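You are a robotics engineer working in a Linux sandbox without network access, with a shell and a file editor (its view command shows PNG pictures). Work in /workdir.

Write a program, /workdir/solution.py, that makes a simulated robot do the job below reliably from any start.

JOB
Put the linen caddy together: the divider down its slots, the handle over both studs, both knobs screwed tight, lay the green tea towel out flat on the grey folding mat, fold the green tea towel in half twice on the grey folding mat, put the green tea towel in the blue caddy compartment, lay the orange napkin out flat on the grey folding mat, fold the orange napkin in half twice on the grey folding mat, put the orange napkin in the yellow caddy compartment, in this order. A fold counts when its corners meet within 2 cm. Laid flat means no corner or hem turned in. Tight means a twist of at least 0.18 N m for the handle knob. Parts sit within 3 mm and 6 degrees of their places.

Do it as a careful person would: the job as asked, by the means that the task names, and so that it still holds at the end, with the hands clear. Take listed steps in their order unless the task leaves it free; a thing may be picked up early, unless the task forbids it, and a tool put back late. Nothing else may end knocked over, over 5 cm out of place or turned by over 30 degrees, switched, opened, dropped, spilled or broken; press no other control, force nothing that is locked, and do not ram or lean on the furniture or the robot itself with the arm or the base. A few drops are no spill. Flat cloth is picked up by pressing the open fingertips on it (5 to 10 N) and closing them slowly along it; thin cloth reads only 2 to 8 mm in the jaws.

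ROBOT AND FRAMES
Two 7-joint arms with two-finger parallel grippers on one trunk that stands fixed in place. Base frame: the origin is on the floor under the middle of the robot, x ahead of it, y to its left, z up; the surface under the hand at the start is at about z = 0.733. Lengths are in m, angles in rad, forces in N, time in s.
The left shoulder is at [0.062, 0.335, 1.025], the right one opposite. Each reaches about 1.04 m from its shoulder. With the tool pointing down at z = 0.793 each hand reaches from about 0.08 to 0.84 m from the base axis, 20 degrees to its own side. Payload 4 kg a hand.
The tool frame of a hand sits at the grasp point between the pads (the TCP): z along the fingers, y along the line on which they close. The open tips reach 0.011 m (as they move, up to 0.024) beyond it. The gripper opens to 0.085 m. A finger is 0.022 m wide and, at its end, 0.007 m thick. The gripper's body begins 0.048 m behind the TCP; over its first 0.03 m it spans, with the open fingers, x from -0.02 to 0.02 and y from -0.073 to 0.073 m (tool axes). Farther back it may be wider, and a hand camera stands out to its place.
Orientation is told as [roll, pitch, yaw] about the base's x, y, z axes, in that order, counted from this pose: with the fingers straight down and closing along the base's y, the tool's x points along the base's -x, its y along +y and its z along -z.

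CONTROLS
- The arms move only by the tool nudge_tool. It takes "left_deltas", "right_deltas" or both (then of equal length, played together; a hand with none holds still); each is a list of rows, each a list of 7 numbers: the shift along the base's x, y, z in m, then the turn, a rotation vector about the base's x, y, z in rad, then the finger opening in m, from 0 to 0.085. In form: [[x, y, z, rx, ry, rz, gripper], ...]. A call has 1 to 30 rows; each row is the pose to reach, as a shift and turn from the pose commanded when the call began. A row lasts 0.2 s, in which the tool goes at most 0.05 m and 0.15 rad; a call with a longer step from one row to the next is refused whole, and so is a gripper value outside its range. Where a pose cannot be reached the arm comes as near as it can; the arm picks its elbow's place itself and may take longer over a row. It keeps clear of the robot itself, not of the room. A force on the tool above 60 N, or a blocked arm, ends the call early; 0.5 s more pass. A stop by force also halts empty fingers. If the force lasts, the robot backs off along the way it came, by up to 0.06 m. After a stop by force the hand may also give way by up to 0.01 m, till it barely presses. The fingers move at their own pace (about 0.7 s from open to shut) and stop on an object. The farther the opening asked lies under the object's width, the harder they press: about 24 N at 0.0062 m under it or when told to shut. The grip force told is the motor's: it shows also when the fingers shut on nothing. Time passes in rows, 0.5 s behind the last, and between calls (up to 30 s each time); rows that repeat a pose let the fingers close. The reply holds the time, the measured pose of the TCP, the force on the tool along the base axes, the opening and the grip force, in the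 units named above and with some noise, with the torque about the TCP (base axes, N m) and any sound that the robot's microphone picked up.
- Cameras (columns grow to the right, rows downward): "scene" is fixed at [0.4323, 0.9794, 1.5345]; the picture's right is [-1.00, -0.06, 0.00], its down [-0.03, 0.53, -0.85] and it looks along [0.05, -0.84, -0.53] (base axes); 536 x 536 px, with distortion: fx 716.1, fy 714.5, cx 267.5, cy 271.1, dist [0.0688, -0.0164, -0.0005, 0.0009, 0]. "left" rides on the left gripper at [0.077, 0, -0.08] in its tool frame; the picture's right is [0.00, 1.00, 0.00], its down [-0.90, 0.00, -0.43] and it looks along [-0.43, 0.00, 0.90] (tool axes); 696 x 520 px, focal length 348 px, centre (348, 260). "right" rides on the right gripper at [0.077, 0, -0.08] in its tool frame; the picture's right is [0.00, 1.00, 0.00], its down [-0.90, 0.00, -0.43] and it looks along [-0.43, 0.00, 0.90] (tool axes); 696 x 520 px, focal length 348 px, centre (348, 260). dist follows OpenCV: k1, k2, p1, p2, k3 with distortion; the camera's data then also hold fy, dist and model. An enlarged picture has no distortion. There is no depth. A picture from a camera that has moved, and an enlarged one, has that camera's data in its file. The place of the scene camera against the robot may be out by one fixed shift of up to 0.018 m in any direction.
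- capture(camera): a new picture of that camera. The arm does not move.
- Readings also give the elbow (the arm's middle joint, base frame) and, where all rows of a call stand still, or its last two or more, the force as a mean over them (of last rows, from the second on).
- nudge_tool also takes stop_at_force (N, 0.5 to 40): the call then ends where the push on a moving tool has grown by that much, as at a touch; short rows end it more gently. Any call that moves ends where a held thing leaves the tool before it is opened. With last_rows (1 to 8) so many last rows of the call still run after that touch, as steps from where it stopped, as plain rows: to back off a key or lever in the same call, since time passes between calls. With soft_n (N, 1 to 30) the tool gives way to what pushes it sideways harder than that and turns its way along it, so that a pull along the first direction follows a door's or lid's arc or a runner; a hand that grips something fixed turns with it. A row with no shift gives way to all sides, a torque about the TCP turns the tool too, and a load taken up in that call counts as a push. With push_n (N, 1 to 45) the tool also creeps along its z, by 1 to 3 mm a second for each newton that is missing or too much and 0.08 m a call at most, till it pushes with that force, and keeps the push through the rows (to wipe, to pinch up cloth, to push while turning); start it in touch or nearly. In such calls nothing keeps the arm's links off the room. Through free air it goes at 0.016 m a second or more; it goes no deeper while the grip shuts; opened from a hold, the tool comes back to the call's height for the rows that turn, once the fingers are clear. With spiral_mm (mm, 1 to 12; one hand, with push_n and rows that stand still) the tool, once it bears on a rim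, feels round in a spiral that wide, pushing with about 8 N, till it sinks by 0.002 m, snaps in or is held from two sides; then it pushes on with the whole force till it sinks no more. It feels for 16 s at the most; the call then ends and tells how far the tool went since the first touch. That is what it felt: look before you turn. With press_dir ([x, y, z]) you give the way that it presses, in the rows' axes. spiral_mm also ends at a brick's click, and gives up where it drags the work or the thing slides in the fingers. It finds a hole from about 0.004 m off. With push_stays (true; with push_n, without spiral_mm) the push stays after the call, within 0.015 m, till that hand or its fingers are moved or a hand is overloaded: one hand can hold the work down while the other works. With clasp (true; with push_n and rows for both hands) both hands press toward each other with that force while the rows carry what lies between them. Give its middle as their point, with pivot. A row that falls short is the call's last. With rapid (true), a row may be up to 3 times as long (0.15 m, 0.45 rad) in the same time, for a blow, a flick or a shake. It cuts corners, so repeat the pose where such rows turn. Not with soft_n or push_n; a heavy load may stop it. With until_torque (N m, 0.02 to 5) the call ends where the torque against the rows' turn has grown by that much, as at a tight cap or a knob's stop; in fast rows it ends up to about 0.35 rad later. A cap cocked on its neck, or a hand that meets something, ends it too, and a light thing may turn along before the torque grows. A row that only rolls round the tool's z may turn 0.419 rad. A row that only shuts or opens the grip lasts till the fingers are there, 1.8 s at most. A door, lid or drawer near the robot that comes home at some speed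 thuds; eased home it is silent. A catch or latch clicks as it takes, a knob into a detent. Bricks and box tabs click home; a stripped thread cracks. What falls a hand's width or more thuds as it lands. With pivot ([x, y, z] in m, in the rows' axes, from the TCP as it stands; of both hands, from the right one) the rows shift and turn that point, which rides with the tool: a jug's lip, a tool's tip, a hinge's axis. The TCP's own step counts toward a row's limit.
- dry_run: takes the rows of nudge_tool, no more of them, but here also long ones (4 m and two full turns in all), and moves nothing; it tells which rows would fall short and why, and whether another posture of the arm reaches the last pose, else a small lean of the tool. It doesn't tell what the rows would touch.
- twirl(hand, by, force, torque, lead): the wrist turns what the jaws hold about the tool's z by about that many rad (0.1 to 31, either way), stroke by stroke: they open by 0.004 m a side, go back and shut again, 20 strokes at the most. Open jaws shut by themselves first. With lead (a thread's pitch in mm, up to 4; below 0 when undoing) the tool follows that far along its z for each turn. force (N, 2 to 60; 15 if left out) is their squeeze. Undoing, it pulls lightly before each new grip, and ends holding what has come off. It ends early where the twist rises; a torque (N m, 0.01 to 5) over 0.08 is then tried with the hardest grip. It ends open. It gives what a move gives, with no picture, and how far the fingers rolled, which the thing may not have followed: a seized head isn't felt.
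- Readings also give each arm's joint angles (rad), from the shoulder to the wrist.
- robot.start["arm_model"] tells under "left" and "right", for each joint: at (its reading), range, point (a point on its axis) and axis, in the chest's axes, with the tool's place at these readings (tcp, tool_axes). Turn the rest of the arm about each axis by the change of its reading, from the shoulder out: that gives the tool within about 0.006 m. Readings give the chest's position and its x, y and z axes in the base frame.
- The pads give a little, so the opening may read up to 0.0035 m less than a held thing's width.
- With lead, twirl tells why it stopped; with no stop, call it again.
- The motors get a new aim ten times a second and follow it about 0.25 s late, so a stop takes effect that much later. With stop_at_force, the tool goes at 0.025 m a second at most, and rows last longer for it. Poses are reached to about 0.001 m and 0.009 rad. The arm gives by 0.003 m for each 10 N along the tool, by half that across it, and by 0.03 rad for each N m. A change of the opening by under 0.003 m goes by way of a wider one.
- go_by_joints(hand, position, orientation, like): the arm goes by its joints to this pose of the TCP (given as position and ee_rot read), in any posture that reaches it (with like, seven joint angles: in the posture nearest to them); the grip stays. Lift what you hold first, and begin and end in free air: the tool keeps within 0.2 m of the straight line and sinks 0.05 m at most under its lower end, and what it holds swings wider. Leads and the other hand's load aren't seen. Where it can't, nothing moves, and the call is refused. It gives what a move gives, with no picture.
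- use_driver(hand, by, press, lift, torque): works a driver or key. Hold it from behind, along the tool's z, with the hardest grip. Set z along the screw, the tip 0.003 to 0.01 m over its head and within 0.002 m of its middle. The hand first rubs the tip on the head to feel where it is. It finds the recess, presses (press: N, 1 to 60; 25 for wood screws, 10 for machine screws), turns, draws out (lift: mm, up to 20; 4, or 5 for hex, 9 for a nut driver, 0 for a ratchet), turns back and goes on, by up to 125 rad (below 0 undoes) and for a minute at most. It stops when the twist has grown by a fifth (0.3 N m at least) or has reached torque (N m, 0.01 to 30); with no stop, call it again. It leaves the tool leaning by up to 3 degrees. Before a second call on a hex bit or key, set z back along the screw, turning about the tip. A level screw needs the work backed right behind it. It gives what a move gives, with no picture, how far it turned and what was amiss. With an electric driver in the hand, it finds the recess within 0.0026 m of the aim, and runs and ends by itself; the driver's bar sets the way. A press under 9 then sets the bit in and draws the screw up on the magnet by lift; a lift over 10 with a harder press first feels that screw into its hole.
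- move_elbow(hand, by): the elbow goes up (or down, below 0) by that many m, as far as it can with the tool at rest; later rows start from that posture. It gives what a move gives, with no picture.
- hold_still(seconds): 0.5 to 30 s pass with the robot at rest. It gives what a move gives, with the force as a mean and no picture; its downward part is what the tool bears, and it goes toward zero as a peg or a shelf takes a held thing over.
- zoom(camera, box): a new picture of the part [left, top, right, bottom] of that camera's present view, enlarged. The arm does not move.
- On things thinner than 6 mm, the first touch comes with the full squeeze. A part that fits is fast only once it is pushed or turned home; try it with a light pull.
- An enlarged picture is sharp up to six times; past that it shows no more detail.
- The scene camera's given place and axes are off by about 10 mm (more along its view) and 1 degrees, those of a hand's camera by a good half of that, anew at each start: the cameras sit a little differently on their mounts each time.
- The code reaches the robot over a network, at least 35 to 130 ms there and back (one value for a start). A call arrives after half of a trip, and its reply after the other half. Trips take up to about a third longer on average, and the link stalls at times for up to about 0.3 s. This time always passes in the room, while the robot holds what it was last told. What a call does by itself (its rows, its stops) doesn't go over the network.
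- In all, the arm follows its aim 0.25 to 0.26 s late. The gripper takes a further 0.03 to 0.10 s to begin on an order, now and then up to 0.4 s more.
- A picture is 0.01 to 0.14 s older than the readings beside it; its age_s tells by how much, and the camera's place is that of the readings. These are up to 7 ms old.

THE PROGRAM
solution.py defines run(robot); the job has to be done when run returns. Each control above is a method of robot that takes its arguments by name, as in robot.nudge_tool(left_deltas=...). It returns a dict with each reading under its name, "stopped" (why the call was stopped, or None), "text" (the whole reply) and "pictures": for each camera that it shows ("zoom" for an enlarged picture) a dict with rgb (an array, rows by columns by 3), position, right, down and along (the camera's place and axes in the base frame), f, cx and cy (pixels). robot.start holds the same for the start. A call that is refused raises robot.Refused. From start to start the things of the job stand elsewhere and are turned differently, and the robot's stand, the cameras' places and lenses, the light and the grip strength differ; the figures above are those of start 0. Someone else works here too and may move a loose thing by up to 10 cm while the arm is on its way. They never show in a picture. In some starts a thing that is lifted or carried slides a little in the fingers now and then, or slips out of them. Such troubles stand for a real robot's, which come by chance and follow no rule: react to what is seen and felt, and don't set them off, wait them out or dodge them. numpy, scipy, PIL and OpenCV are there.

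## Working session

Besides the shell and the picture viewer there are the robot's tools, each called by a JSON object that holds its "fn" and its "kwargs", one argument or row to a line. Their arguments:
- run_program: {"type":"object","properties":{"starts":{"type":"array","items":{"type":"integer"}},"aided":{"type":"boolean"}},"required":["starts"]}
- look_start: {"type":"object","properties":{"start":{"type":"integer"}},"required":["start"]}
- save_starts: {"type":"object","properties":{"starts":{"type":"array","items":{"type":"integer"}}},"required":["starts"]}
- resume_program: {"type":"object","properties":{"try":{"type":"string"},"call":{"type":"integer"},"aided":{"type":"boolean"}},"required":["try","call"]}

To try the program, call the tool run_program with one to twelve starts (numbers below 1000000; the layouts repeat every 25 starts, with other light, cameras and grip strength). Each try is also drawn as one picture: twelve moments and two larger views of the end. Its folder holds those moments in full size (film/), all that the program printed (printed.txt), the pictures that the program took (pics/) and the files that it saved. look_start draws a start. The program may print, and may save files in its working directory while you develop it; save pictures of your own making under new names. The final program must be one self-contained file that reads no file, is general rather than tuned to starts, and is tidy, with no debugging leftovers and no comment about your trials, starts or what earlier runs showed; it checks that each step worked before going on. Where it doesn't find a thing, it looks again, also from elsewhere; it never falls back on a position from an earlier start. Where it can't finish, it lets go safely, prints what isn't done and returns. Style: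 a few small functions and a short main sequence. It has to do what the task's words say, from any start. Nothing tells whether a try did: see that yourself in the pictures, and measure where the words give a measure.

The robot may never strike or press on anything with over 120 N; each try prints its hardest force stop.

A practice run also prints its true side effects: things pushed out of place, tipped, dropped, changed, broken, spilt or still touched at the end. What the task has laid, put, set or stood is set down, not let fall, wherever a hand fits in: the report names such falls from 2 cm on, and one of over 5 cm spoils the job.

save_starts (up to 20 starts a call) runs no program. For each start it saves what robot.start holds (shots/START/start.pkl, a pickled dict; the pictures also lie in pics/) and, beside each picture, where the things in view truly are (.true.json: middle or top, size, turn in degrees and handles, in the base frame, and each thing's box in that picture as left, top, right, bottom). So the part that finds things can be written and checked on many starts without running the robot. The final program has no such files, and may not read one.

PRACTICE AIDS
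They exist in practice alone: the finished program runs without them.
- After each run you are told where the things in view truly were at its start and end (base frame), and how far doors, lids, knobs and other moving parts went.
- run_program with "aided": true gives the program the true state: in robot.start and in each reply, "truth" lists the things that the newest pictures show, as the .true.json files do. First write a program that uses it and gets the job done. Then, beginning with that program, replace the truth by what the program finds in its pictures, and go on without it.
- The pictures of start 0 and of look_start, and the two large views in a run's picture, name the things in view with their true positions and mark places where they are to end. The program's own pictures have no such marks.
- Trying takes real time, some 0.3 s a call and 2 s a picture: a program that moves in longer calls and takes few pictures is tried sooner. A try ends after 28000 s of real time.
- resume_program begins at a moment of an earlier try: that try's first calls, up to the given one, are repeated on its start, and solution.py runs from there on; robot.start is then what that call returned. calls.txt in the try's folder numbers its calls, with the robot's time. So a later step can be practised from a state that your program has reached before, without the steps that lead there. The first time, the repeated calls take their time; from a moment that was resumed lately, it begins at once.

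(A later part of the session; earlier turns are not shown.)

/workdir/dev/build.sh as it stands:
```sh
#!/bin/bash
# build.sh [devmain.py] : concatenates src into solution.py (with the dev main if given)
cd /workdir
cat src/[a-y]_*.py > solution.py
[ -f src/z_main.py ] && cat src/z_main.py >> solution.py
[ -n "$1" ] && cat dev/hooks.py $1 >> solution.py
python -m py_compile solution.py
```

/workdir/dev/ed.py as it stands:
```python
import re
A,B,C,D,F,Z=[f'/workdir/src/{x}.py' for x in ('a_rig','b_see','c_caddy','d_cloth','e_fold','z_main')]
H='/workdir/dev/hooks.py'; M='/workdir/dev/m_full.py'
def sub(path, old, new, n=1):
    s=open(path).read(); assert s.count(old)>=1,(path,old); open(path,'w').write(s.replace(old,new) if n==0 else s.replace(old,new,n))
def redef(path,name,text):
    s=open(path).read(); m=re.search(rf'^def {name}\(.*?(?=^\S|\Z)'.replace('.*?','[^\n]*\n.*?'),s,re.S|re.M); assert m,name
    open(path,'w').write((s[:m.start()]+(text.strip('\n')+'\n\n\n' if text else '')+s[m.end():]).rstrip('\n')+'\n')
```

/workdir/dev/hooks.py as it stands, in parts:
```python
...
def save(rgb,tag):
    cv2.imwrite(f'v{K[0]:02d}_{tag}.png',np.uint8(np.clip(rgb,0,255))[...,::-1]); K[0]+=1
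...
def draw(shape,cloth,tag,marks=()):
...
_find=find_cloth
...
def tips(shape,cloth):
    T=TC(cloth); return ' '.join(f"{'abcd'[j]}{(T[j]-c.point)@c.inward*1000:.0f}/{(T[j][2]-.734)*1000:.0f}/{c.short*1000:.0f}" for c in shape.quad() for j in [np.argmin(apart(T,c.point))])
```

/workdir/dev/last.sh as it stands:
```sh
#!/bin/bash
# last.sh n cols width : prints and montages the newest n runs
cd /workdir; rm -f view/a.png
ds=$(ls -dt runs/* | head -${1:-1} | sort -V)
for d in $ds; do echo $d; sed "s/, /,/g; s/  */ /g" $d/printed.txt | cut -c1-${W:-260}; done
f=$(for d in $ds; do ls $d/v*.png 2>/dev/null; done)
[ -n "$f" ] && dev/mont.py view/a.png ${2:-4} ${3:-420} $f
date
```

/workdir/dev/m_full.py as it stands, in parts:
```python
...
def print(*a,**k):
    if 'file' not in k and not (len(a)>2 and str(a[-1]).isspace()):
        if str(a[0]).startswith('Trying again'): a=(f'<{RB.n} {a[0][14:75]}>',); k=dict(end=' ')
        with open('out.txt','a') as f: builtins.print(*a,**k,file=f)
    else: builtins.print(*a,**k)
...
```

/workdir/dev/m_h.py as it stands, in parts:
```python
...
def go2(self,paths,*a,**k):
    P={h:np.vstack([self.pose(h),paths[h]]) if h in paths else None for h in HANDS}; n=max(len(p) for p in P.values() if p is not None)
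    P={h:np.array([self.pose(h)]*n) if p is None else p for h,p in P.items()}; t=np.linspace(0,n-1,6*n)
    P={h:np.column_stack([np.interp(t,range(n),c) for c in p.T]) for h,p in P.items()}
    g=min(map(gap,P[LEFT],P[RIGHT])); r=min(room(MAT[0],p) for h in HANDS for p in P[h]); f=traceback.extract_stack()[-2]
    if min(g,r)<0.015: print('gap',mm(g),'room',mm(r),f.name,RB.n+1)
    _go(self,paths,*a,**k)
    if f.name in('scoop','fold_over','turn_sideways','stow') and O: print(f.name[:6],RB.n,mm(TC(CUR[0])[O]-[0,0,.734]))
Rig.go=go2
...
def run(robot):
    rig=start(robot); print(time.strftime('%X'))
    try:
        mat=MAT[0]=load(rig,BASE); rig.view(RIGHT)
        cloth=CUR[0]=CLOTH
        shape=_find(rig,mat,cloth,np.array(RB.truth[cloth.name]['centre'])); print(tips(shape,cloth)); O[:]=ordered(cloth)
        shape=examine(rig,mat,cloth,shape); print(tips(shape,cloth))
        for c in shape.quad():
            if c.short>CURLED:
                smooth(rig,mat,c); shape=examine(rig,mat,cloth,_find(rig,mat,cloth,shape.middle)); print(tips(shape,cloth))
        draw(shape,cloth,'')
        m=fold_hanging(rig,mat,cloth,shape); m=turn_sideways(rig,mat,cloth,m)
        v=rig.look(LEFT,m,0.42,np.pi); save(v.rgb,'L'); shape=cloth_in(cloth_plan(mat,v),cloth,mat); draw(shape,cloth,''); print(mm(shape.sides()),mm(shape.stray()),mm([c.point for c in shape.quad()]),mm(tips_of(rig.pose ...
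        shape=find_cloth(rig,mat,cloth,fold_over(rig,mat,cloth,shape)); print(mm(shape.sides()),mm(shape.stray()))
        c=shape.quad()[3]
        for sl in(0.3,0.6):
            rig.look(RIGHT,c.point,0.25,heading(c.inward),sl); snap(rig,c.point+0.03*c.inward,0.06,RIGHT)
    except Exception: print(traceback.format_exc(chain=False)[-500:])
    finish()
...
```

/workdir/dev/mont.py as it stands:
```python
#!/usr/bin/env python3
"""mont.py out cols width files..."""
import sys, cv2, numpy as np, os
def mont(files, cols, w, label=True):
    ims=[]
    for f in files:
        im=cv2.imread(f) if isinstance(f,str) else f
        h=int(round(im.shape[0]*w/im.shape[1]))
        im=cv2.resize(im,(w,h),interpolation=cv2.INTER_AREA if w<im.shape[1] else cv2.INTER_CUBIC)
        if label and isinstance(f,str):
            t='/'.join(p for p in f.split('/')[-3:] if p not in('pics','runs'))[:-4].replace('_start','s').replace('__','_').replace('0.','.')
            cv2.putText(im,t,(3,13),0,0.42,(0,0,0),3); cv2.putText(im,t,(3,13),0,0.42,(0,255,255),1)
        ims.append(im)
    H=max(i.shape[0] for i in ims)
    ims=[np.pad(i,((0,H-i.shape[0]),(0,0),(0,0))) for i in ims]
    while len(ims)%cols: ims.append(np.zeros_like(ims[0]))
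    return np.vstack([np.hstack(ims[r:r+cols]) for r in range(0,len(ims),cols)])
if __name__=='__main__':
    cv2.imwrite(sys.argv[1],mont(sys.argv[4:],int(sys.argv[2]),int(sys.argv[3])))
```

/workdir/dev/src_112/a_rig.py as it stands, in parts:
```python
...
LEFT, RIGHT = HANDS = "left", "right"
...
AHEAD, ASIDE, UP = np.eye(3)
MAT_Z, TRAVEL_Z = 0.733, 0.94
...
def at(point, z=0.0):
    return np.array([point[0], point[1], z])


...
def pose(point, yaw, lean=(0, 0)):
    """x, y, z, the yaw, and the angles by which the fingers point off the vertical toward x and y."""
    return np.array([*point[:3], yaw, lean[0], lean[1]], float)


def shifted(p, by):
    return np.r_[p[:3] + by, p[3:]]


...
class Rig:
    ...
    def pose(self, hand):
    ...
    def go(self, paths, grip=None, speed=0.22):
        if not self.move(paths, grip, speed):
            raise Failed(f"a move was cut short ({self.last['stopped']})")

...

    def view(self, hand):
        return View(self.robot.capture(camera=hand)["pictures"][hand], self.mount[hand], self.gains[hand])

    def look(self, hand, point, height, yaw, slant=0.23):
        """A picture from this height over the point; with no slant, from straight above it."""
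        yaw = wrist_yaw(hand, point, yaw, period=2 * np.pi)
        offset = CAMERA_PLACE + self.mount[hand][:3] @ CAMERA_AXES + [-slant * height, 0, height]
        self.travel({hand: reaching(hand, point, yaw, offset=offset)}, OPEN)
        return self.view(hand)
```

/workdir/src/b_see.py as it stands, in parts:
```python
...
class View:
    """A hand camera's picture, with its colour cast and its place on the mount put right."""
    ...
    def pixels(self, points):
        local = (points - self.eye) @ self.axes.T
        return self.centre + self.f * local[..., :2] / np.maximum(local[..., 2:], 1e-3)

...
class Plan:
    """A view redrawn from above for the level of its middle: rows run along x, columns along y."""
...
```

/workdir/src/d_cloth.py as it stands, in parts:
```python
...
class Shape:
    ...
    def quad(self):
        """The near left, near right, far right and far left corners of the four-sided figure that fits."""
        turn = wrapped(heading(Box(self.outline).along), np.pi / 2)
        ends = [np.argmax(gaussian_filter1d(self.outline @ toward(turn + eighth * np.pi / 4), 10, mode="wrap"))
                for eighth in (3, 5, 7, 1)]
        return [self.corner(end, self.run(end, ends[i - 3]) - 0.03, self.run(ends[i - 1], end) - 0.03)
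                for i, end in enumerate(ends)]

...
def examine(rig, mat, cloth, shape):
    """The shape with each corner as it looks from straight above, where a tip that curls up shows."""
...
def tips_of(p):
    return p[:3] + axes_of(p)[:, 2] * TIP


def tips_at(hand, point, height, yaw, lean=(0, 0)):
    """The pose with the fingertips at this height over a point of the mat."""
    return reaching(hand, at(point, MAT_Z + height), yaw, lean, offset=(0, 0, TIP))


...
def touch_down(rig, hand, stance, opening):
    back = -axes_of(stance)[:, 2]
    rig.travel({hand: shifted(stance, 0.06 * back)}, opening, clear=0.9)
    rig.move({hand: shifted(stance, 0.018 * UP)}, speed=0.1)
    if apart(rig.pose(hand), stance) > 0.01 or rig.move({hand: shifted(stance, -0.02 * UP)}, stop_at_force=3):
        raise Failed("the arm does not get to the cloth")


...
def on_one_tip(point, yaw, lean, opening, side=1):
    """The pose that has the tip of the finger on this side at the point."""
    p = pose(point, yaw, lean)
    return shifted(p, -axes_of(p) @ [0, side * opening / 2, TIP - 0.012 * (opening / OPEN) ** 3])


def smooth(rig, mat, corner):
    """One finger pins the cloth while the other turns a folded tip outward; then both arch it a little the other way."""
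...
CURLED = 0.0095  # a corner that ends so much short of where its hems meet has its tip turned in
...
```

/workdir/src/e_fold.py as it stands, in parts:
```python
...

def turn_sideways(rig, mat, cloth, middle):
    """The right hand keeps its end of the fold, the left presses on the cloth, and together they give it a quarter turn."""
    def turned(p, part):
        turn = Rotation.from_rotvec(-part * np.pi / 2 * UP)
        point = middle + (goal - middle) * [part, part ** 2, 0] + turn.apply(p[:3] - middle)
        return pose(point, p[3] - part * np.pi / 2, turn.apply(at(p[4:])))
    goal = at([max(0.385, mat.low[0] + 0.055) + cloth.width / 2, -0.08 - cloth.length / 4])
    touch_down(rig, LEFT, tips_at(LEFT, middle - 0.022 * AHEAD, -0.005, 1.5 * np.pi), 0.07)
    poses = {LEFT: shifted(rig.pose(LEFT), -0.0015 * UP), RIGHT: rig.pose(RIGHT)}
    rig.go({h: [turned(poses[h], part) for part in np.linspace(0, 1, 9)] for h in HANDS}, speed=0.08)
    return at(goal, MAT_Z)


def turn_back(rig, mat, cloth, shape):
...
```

View /workdir/view/a.png

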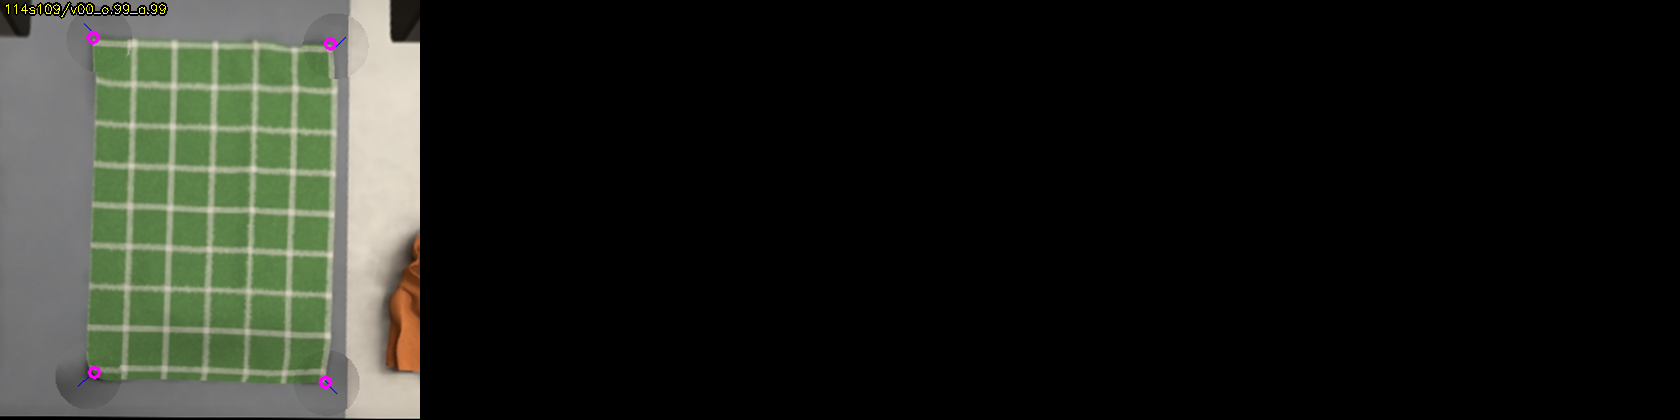

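```bash
cd /workdir && cat > /tmp/e.py <<'E'
import sys; sys.path.insert(0,'/workdir/dev')
from ed import *
sub(A,'''    def view(self, hand):
        return View(self.robot.capture(camera=hand)["pictures"][hand], self.mount[hand], self.gains[hand])

    def look(self, hand, point, height, yaw, slant=0.23):
        """A picture from this height over the point; with no slant, from straight above it."""
''','''    def view(self, hand):
        return View(self.robot.capture(camera=hand)["pictures"][hand], self.mount[hand], self.gains[hand])

    def enlarge(self, hand, view, point, half):
        """The part of the present view that lies within so much of a point, enlarged."""
        radius = view.f * half / ((point - view.eye) @ view.axes[2])
        middle = np.clip(view.pixels(point), radius, np.array(view.rgb.shape[1::-1]) - radius)
        picture = self.robot.zoom(camera=hand, box=[int(v) for v in (*middle - radius, *middle + radius)])["pictures"]["zoom"]
        return View(picture, self.mount[hand], self.gains[hand])

    def look(self, hand, point, height, yaw, slant=0.23):
        """A picture from this height over the point; with no slant, from straight above it."""
''')
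redef(F,'turn_sideways','''
def turn_sideways(rig, mat, cloth, middle):
    """The right hand keeps its end of the fold, the left presses on the cloth, and together they give it a quarter turn."""
    def turned(p, part, upright):
        turn = Rotation.from_rotvec(-part * np.pi / 2 * UP)
        point = middle + (goal - middle) * [part, part ** 2, 0] + turn.apply(tips_of(p) - middle) - 0.003 * upright * UP
        return on_one_tip(point, p[3] - part * np.pi / 2, turn.apply(at(p[4:])) * (1 - upright), 0)
    goal = at([max(0.385, mat.low[0] + 0.055) + cloth.width / 2, -0.08 - cloth.length / 4])
    touch_down(rig, LEFT, tips_at(LEFT, middle + [-0.022, 0.01, 0], -0.005, 1.5 * np.pi, -0.3 * ASIDE), 0.07)
    poses = {LEFT: shifted(rig.pose(LEFT), -0.0015 * UP), RIGHT: rig.pose(RIGHT)}
    rig.go({h: [turned(poses[h], part, part * (h == LEFT)) for part in np.linspace(0, 1, 9)] for h in HANDS}, speed=0.08)
    return at(goal, MAT_Z)
''')
sub('/workdir/dev/m_h.py','''        shape=examine(rig,mat,cloth,shape); print(tips(shape,cloth))
        for c in shape.quad():
            if c.short>CURLED:
                smooth(rig,mat,c); shape=examine(rig,mat,cloth,_find(rig,mat,cloth,shape.middle)); print(tips(shape,cloth))
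        draw(shape,cloth,'')
''','''        def close(c): save(Plan(rig.enlarge(RIGHT,rig.look(RIGHT,c.point+0.02*c.inward,0.3,np.pi,0),c.point+0.02*c.inward,0.06),c.point+0.02*c.inward,0.06,0.0003).rgb,'c')
        for c in shape.quad(): close(c)
        smooth(rig,mat,shape.quad()[2]); shape=_find(rig,mat,cloth,shape.middle); print(tips(shape,cloth)); close(shape.quad()[2])
''')
E
python3 /tmp/e.py; dev/build.sh dev/m_h.py
```

```text
(no output)
```

{"fn": "resume_program", "kwargs": {
  "try": "112_start109",
  "call": 169,
  "aided": true
}}

```text
start 109: the program ran to its end; ended at 526 s after 78 calls; force stops 0; side effects: none; picture: runs/115_start109/film.png
truly, at the start (base frame, m): caddy divider middle [0.718, -0.275, 0.761], turned 72.0 degrees; caddy handle middle [0.589, -0.363, 0.741], turned -67.0 degrees; handle knob middle [0.374, -0.433, 0.744], turned -52.0 degrees; handle knob middle [0.489, -0.448, 0.744], turned -150.0 degrees; green tea towel middle [0.375, 0.083, 0.747], its own corners [[0.39, 0.169, 0.731], [0.328, 0.125, 0.741], [0.415, -0.046, 0.731], [0.496, 0.021, 0.731]], 27% lying open; grey folding mat top [0.55, -0.285, 0.733], turned -90.0 degrees; blue caddy compartment top [0.429, -0.645, 0.736], turned -90.0 degrees; orange napkin middle [0.705, 0.073, 0.749], its own corners [[0.728, 0.104, 0.731], [0.787, 0.076, 0.76], [0.766, 0.039, 0.745], [0.589, 0.104, 0.731]], 27% lying open; yellow caddy compartment top [0.672, -0.645, 0.736], turned -90.0 degrees; fountain tower middle [0.49, 0.278, 0.797], turned -90.0 degrees; fountain auger middle [0.585, 0.298, 0.819], turned -90.0 degrees; linen caddy middle [0.54, -0.645, 0.805], turned -90.0 degrees; peg stand middle [0.585, 0.298, 0.741], turned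 -90.0 degrees; small tier middle [0.375, 0.293, 0.743], turned -90.0 degrees
truly, at the end (base frame, m): caddy divider middle [0.561, -0.64, 0.764], turned 92.0 degrees; caddy handle middle [0.561, -0.641, 0.858], turned -88.0 degrees; handle knob middle [0.564, -0.757, 0.883], turned -48.0 degrees; handle knob middle [0.557, -0.524, 0.883], turned -149.0 degrees; green tea towel middle [0.597, -0.176, 0.737], its own corners [[0.655, -0.067, 0.737], [0.639, -0.082, 0.758], [0.643, -0.068, 0.744], [0.651, -0.066, 0.737]], 26% lying open; grey folding mat top [0.55, -0.285, 0.733], turned -90.0 degrees; blue caddy compartment top [0.429, -0.644, 0.736], turned -88.0 degrees; orange napkin middle [0.703, 0.074, 0.748], its own corners [[0.728, 0.104, 0.731], [0.788, 0.074, 0.756], [0.764, 0.028, 0.74], [0.587, 0.109, 0.731]], 27% lying open; yellow caddy compartment top [0.672, -0.637, 0.736], turned -88.0 degrees; fountain auger middle [0.585, 0.298, 0.819], turned -90.0 degrees; peg stand middle [0.585, 0.298, 0.741], turned -90.0 degrees; fountain crown middle [0.35, 0.398, 0.742], turned -90.0 degrees; tier spacer middle [0.34, 0.493, 0.738], turned -90.0 degrees; fountain base middle [0.49, 0.533, 0.772], turned -90.0 degrees; tier spacer middle [0.34, 0.573, 0.738], turned -90.0 degrees; medium tier middle [0.475, 0.383, 0.743], turned -90.0 degrees
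```

```bash
cd /workdir && dev/last.sh 1 5 380
```

```text
runs/115_start109
00:46:22
d2/0/6 c-7/2/1 b8/15/7 a5/0/8
d0/0/5 c-8/2/-1 b10/14/8 a4/0/8
l2.3 r2.4 gap 72 room 1 turn_sideways 46
turn_s 46 [[656,-69,5],[370,-87,8],[372,-90,0],[661,-69,5]]
[200,292,204,293] 9 [[370,-88,736],[386,-287,736],[677,-272,736],[662,-69,736]] [400,-266,749]
scoop 50 [[656,-69,5],[370,-86,8],[372,-89,0],[661,-69,5]]
scoop 52 [[656,-69,5],[370,-86,8],[372,-89,0],[661,-69,5]]
scoop 53 [[656,-69,5],[370,-86,8],[372,-89,0],[661,-69,5]]
gap -3 room 135 scoop 54
scoop 54 [[656,-69,5],[371,-86,8],[373,-90,0],[661,-70,5]]
scoop 55 [[657,-69,5],[371,-80,6],[373,-84,0],[662,-70,5]]
fold_o 56 [[657,-69,5],[377,-85,31],[378,-86,16],[662,-70,5]]
fold_o 57 [[657,-69,5],[376,-95,37],[382,-93,27],[662,-70,6]]
c 3.2
[[263,54,-6],[-17,31,20],[-14,29,16],[268,53,-5]]
fold_o 61 [[655,-69,5],[375,-91,31],[379,-93,28],[660,-70,6]]
fold_o 62 [[649,-68,5],[634,-77,34],[639,-82,33],[654,-69,5]]
fold_o 63 [[650,-67,5],[637,-77,35],[633,-98,46],[654,-68,5]]
fold_o 64 [[651,-66,3],[643,-68,10],[639,-82,24],[655,-67,3]]
|8@70 o26_m30 [208,150,201,148] 6
222 s 
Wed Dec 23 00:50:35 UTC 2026
```

View /workdir/view/a.png

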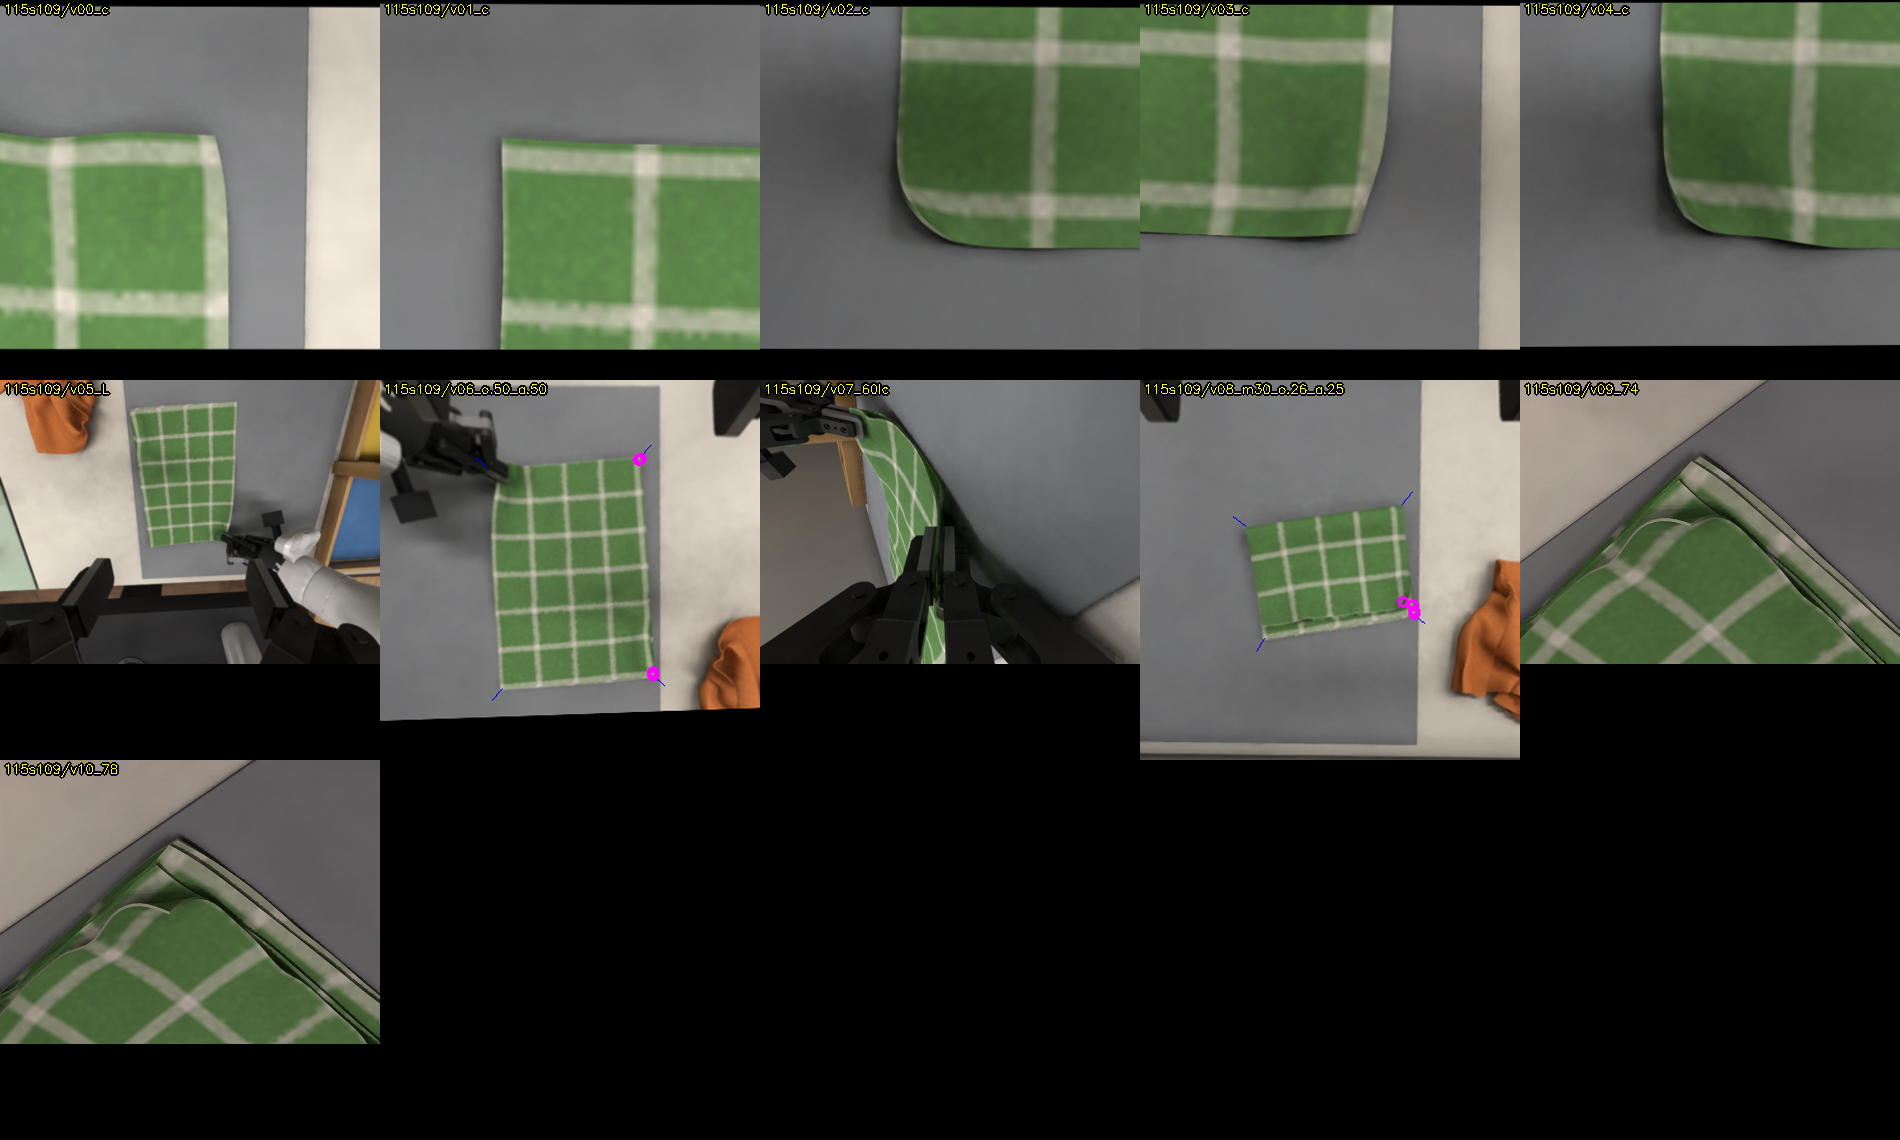

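```bash
cd /workdir; wc src/*.py; cat src/a_rig.py
```

```text
  243  1230 10452 src/a_rig.py
  123   681  5750 src/b_see.py
  238  1504 11383 src/c_caddy.py
  398  2773 20653 src/d_cloth.py
  172  1412  9960 src/e_fold.py
   70   300  2500 src/z_main.py
 1244  7900 60698 total
"""Puts the linen caddy together, then lays out, folds and stows the tea towel and the napkin."""
from collections import namedtuple
from itertools import permutations, product

import cv2
import numpy as np
from scipy.ndimage import binary_fill_holes, gaussian_filter1d, maximum_filter1d
from scipy.optimize import least_squares
from scipy.spatial.transform import Rotation

LEFT, RIGHT = HANDS = "left", "right"
OTHER = {LEFT: RIGHT, RIGHT: LEFT}
SIDE = {LEFT: 1, RIGHT: -1}
SHOULDER = {h: np.array([0.06, 0.33 * SIDE[h], 1.025]) for h in HANDS}
CAMERA_OUT = {LEFT: 1.5 * np.pi, RIGHT: 0.5 * np.pi}  # the yaws that turn each camera away from the other hand
WRIST_NEAREST, WRIST_FARTHEST, WRIST_TO_TCP = 0.27, 0.722, 0.31
FINGERS_DOWN = np.diag([-1.0, 1.0, -1.0])
CAMERA_PLACE, CAMERA_AXES = np.array([0.077, 0, -0.08]), np.array([[0, 1, 0], [-0.9, 0, -0.43], [-0.43, 0, 0.9]])
# Balls (x, y, z, radius in the tool frame) that cover the hand with its cameras.
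HULL = np.array([[0.08, 0, -0.085, 0.025], [0.07, 0.03, -0.15, 0.028], [0.07, -0.03, -0.15, 0.028],
                 [-0.05, 0.015, -0.13, 0.032], [-0.05, -0.015, -0.13, 0.032], [0, 0.045, -0.06, 0.025],
                 [0, -0.045, -0.06, 0.025], [0, 0, -0.12, 0.048], [0, 0, -0.22, 0.05], [0, 0, -0.31, 0.06],
                 [0, 0.02, 0.005, 0.014], [0, -0.02, 0.005, 0.014]])
OPEN, TIP = 0.085, 0.023
AHEAD, ASIDE, UP = np.eye(3)
MAT_Z, TRAVEL_Z = 0.733, 0.94


class Failed(Exception):
    """A step that did not work."""


def unit(v):
    return np.asarray(v, float) / (np.linalg.norm(v) + 1e-12)


def heading(v):
    return np.arctan2(v[1], v[0])


def wrapped(angle, period=2 * np.pi):
    return (angle + period / 2) % period - period / 2


def toward(angle):
    return np.array([np.cos(angle), np.sin(angle), 0.0])


def at(point, z=0.0):
    return np.array([point[0], point[1], z])


def apart(a, b):
    """The level distance between points."""
    return np.linalg.norm(np.asarray(a)[..., :2] - np.asarray(b)[..., :2], axis=-1)


def between(points, low, high):
    return np.all((points > low)[..., :2] & (points < high)[..., :2], axis=-1)


def retry(times, step, *args):
    for left in reversed(range(times)):
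        try:
            return step(*args)
        except Failed as trouble:
            if not left:
                raise
            print(f"Trying again: {trouble}.")


# ---------------------------------------------------------------- moving

def pose(point, yaw, lean=(0, 0)):
    """x, y, z, the yaw, and the angles by which the fingers point off the vertical toward x and y."""
    return np.array([*point[:3], yaw, lean[0], lean[1]], float)


def shifted(p, by):
    return np.r_[p[:3] + by, p[3:]]


def level(p, z):
    return shifted(p, UP * (z - p[2]))


def axes_of(p):
    return (Rotation.from_rotvec([p[5], -p[4], 0]) * Rotation.from_rotvec([0, 0, p[3]])).as_matrix() @ FINGERS_DOWN


def hull_of(p):
    return p[:3] + HULL[:, :3] @ axes_of(p).T


def gap(p, q):
    """The room between two hands at these poses."""
    return (np.linalg.norm(hull_of(p)[:, None] - hull_of(q), axis=2) - HULL[:, 3:] - HULL[:, 3]).min()


def reaches(hand, p):
    return WRIST_NEAREST < np.linalg.norm(p[:3] - WRIST_TO_TCP * axes_of(p)[:, 2] - SHOULDER[hand]) < WRIST_FARTHEST


def reaching(hand, point, yaw, lean=(0, 0), way=None, offset=(0, 0, 0)):
    """The pose that has the point at this offset in the tool frame and leans no more than the arm's reach asks."""
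    way = unit((point[:3] - SHOULDER[hand])[:2] if way is None else way[:2])
    for more in [*sorted(np.arange(-1.2, 1.2, 0.02), key=abs), 0]:
        p = pose(point, yaw, np.asarray(lean)[:2] + more * way)
        p = shifted(p, -axes_of(p) @ offset)
        if reaches(hand, p):
            break
    return p


def wrist_yaw(hand, point, yaw, prefer=np.pi, period=np.pi):
    """Of the yaws a period apart, the one that the wrist allows there and that is nearest the preferred one."""
    low = heading(point[:2] - SHOULDER[hand][:2]) + 0.3
    options = np.arange(low + (yaw - low) % period, low + 2 * np.pi - 0.6, period)
    return options[np.argmin(np.abs(options - prefer))] if len(options) else low


def bent_back(hand, yaw):
    """A pose in free air with the fingers pointing outward, the only way that the wrist bends back and straightens."""
    outward = toward(-0.75 * SIDE[hand])
    return pose(at(SHOULDER[hand] + 0.6 * outward, 0.96), yaw, outward)


class Rig:
    """The robot with its newest readings and its cameras' corrections, moved by absolute poses."""

    def __init__(self, robot):
        self.robot, self.last = robot, robot.start
        self.grip = dict.fromkeys(HANDS, OPEN)
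        self.shut = dict.fromkeys(HANDS, 0.0)
        self.mount = dict.fromkeys(HANDS, np.zeros(6))
        self.gains = dict.fromkeys(HANDS, np.ones(3))

    def call(self, name, **args):
        try:
            self.last = getattr(self.robot, name)(**args)
        except self.robot.Refused as refusal:
            raise Failed(f"the robot refused a move ({refusal})") from refusal
        return self.last

    def read(self, hand, what):
        return np.array(self.last[f"{hand}_{what}"])

    def pose(self, hand):
        point = self.read(hand, "position")
        turn = Rotation.from_euler("xyz", self.read(hand, "ee_rot"))
        fingers = turn.apply(-UP)
        lean = unit(fingers[:2]) * np.arccos(np.clip(-fingers[2], -1, 1))
        yaw = (Rotation.from_rotvec([-lean[1], lean[0], 0]) * turn).as_rotvec()[2]
        about = heading(point - SHOULDER[hand]) + np.pi - SIDE[hand] * sum(self.read(hand, "joint angles")[4::2])
        return pose(point, yaw + 2 * np.pi * np.round((about - yaw) / (2 * np.pi)), lean)

    def move(self, paths, grip=None, speed=0.22, **options):
        """Takes each hand through its poses, the hands in step. True if nothing stopped it."""
        paths = {h: np.vstack([self.pose(h), p]) for h, p in paths.items()}
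        steps = np.array([np.diff(p, axis=0) for p in paths.values()])
        turns = np.abs(steps[..., 3]) + np.linalg.norm(steps[..., 4:], axis=-1)
        rows = np.maximum(np.linalg.norm(steps[..., :3], axis=-1) / (0.2 * speed), turns / 0.14).max(axis=0)
        knots = np.r_[0, np.cumsum(rows + 1e-6)]
        times = np.linspace(0, knots[-1], int(np.ceil(knots[-1])) + 1)
        paths = {h: np.column_stack([np.interp(times, knots, c) for c in p.T]) for h, p in paths.items()}
        if grip is not None:
            self.grip.update(dict.fromkeys(paths, grip))
        for first in range(0, len(times) - 1, 30):
            deltas = {f"{h}_deltas": [self.row(p[first], q, self.grip[h]) for q in p[first + 1:first + 31]]
                      for h, p in paths.items()}
            if self.call("nudge_tool", **deltas, **options)["stopped"]:
                return False
        return True

    @staticmethod
    def row(start, end, opening):
        turn = Rotation.from_matrix(axes_of(end) @ axes_of(start).T).as_rotvec()
        return [float(v) for v in (*(end - start)[:3], *turn, opening)]

    def go(self, paths, grip=None, speed=0.22):
        if not self.move(paths, grip, speed):
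            raise Failed(f"a move was cut short ({self.last['stopped']})")

    def travel(self, targets, grip=None, clear=TRAVEL_Z):
        """Up to a clear height, across, and down."""
        def over(hand, p):
            return reaching(hand, at(p, max(p[2], clear)), p[3], p[4:])
        self.go({h: [over(h, self.pose(h)), over(h, p), p] for h, p in targets.items()}, grip)

    def settle(self, hand, target):
        for _ in range(3):
            error = self.pose(hand) - target
            if np.linalg.norm(error[:2]) < 0.0006 and np.abs(error[2:] * [8, 1, 1, 1]).max() < 0.008:
                return
            self.go({hand: target})

    def lower(self, hand, z, force, speed=0.025):
        """Straight down till the hand bears on something; the height at which it ends."""
        self.move({hand: level(self.pose(hand), z)}, speed=speed, stop_at_force=force)
        return self.pose(hand)[2]

    def fingers(self, hands, opening):
        self.grip.update(dict.fromkeys(hands, opening))
        self.call("nudge_tool", **{f"{h}_deltas": [[0.0] * 6 + [float(opening)]] for h in hands})

    def width(self, hand):
        return self.read(hand, "opening") - self.shut[hand]

    def swing(self, hand, p):
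        """Goes by the joints, in free air, and ends in the plain posture: the elbow up and the wrist unwound."""
        way = heading(p[:3] - WRIST_TO_TCP * axes_of(p)[:, 2] - SHOULDER[hand])
        like = [-SIDE[hand] * way, 0.6, 0, 1.7, 0, 0.5, SIDE[hand] * (way + np.pi - p[3])]
        self.call("go_by_joints", hand=hand, position=p[:3].tolist(), like=[float(q) for q in like],
                  orientation=Rotation.from_matrix(axes_of(p) @ FINGERS_DOWN).as_euler("xyz").tolist())

    def twisted(self, hand):
        return abs(self.read(hand, "joint angles")[2]) > 1.0

    def park(self, hand):
        rest = pose([0.36, 0.46, 1.12] if hand == LEFT else [0.4, -0.56, 1.05], np.clip(self.pose(hand)[3], 1.2, 5.2))
        if self.read(hand, "joint angles")[5] < 0:
            self.travel({hand: bent_back(hand, rest[3])})
        elif apart(self.pose(hand), rest) > 0.02:
            self.travel({hand: rest})
        if apart(self.pose(hand), rest) > 0.02 or self.twisted(hand):
            self.swing(hand, rest)

    def view(self, hand):
        return View(self.robot.capture(camera=hand)["pictures"][hand], self.mount[hand], self.gains[hand])

    def enlarge(self, hand, view, point, half):
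        """The part of the present view that lies within so much of a point, enlarged."""
        radius = view.f * half / ((point - view.eye) @ view.axes[2])
        middle = np.clip(view.pixels(point), radius, np.array(view.rgb.shape[1::-1]) - radius)
        picture = self.robot.zoom(camera=hand, box=[int(v) for v in (*middle - radius, *middle + radius)])["pictures"]["zoom"]
        return View(picture, self.mount[hand], self.gains[hand])

    def look(self, hand, point, height, yaw, slant=0.23):
        """A picture from this height over the point; with no slant, from straight above it."""
        yaw = wrist_yaw(hand, point, yaw, period=2 * np.pi)
        offset = CAMERA_PLACE + self.mount[hand][:3] @ CAMERA_AXES + [-slant * height, 0, height]
        self.travel({hand: reaching(hand, point, yaw, offset=offset)}, OPEN)
        return self.view(hand)
```

```bash
cd /workdir; cat src/b_see.py
```

```text
# ---------------------------------------------------------------- seeing

# Hue from and to (a full circle is 180), and the least saturation.
COLOURS = {"red": (-8, 7, 95), "orange": (7, 15, 140), "yellow": (19, 29, 130), "green": (36, 58, 70),
           "mint": (59, 85, 38), "blue": (97, 115, 65)}


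def disc(radius):
    return cv2.getStructuringElement(cv2.MORPH_ELLIPSE, (2 * radius + 1,) * 2)


def shrunk(mask, radius):
    return cv2.erode(mask.astype(np.uint8), disc(radius)) > 0


def opened(mask, radius):
    return cv2.morphologyEx(mask.astype(np.uint8), cv2.MORPH_OPEN, disc(radius)) > 0


def closed(mask, radius):
    return cv2.morphologyEx(mask.astype(np.uint8), cv2.MORPH_CLOSE, disc(radius)) > 0


def coloured(rgb, colour):
    low, high, saturation = COLOURS[colour]
    hsv = cv2.cvtColor(rgb, cv2.COLOR_RGB2HSV)
    return ((hsv[..., 0] / 2 - low) % 180 <= high - low) & (hsv[..., 1] * 255 > saturation) & (hsv[..., 2] > 18)


class View:
    """A hand camera's picture, with its colour cast and its place on the mount put right."""

    def __init__(self, picture, mount, gains):
        self.picture = picture
        self.rgb = cv2.GaussianBlur((picture["rgb"] * gains).astype(np.float32), (0, 0), 0.8)
        self.f, self.centre = picture["f"], np.array([picture["cx"], picture["cy"]]) - 0.5
        self.remount(mount)

    def remount(self, mount):
        axes = np.array([self.picture[k] for k in ("right", "down", "along")])
        self.eye = self.picture["position"] + mount[:3] @ axes
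        self.axes = Rotation.from_rotvec(mount[3:]).as_matrix() @ axes
        return self

    def pixels(self, points):
        local = (points - self.eye) @ self.axes.T
        return self.centre + self.f * local[..., :2] / np.maximum(local[..., 2:], 1e-3)

    def rays(self, pixels):
        return np.insert((pixels - self.centre) / self.f, 2, 1, axis=-1) @ self.axes

    def unhidden(self):
        """Where the picture is not taken up by the hand's own fingers."""
        dark = self.rgb.max(axis=2) < 0.45 * np.median(self.rgb.max(axis=2)[:300])
        dark[:300] = False
        labels = cv2.connectedComponents(closed(dark, 4).astype(np.uint8))[1]
        fingers = np.isin(labels, labels[-1][dark[-1]])
        return cv2.dilate(fingers.astype(np.uint8), disc(5)) == 0


class Plan:
    """A view redrawn from above for the level of its middle: rows run along x, columns along y."""

    def __init__(self, view, middle, half, step=0.001):
        self.step, self.corner = step, middle - [half, half, 0]
        self.grid = self.points(np.moveaxis(np.indices((int(2 * half / step) + 1,) * 2), 0, -1))
        pixels = view.pixels(self.grid).astype(np.float32)
        self.rgb = cv2.remap(view.rgb, pixels, None, cv2.INTER_LINEAR)
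        self.seen = cv2.remap(view.unhidden().astype(np.float32), pixels, None, cv2.INTER_LINEAR) > 0.99

    def points(self, cells):
        return self.corner + np.insert(np.asarray(cells) * self.step, 2, 0, axis=-1)

    def cells(self, points):
        cells = np.rint((points - self.corner)[..., :2] / self.step).astype(int)
        return tuple(np.moveaxis(np.clip(cells, 0, len(self.seen) - 1), -1, 0))

    def outlines(self, mask):
        """The outlines of a mask's patches, the largest first."""
        found = cv2.findContours(mask.astype(np.uint8), cv2.RETR_EXTERNAL, cv2.CHAIN_APPROX_NONE)[0]
        return [self.points(c[:, 0, ::-1]) for c in sorted(found, key=cv2.contourArea, reverse=True) if len(c) > 20]


class Box:
    """The smallest rectangle round level points: its middle, length, width and the way along its length."""

    def __init__(self, points):
        (x, y), size, degrees = cv2.minAreaRect(np.float32(points[:, :2] * 1000))
        self.middle = np.array([x / 1000, y / 1000, points[0, 2]])
        self.width, self.length = np.sort(size) / 1000
        self.along = toward(np.radians(degrees + 90 * (size[1] > size[0])))


def spot(view, near, radius, within, by_colour=False):
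    """The middle of the round spot near a point that stands out most from an even surround, or None."""
    step = radius / 10
    plan = Plan(view, near, within + 2 * radius, step)
    shade = np.log(plan.rgb + 15)
    shade -= 0.9 * by_colour * shade.mean(axis=2, keepdims=True)
    reach = np.hypot(*np.indices((41, 41)) - 20)
    core, ring = (np.float32(k / k.sum()) for k in (reach <= 10, (reach > 14) & (reach <= 19)))
    inside, around = cv2.filter2D(shade, -1, core), cv2.filter2D(shade, -1, ring)
    uneven = np.sqrt(np.abs(cv2.filter2D(shade ** 2, -1, ring) - around ** 2).sum(axis=2))
    score = (np.linalg.norm(inside - around, axis=2) - 2 * uneven)[20:-20, 20:-20]
    row, column = np.unravel_index(score.argmax(), score.shape)
    window = np.s_[row:row + 41, column:column + 41]
    if score.max() < 0.05 or not plan.seen[window].all():
        return None
    contrast = (shade[window] - around[row + 20, column + 20]) @ (inside - around)[row + 20, column + 20]
    outlines = plan.outlines((contrast > 0.55 * np.median(contrast[core > 0])) & (reach < 16))
    return Box(outlines[0]).middle + [row * step, column * step, 0] if outlines else None


def fit_mount(views, sightings, marks):
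    """The shift and turn of a camera on its mount that make its sightings (view, mark, pixel) of marks agree."""
    def misses(guess):
        places = np.c_[guess[6:].reshape(-1, 2), marks[:, 2]]
        seen = [views[v].remount(guess[:6]).pixels(places[m]) - pixel for v, m, pixel in sightings]
        return np.r_[np.ravel(seen), guess[:3] / 0.02, guess[3:6] / 0.04]
    fit = least_squares(misses, np.r_[np.zeros(6), marks[:, :2].ravel()], loss="soft_l1", f_scale=0.5, x_scale=0.001)
    return fit.x[:6], np.percentile(np.abs(fit.fun), 80)
```

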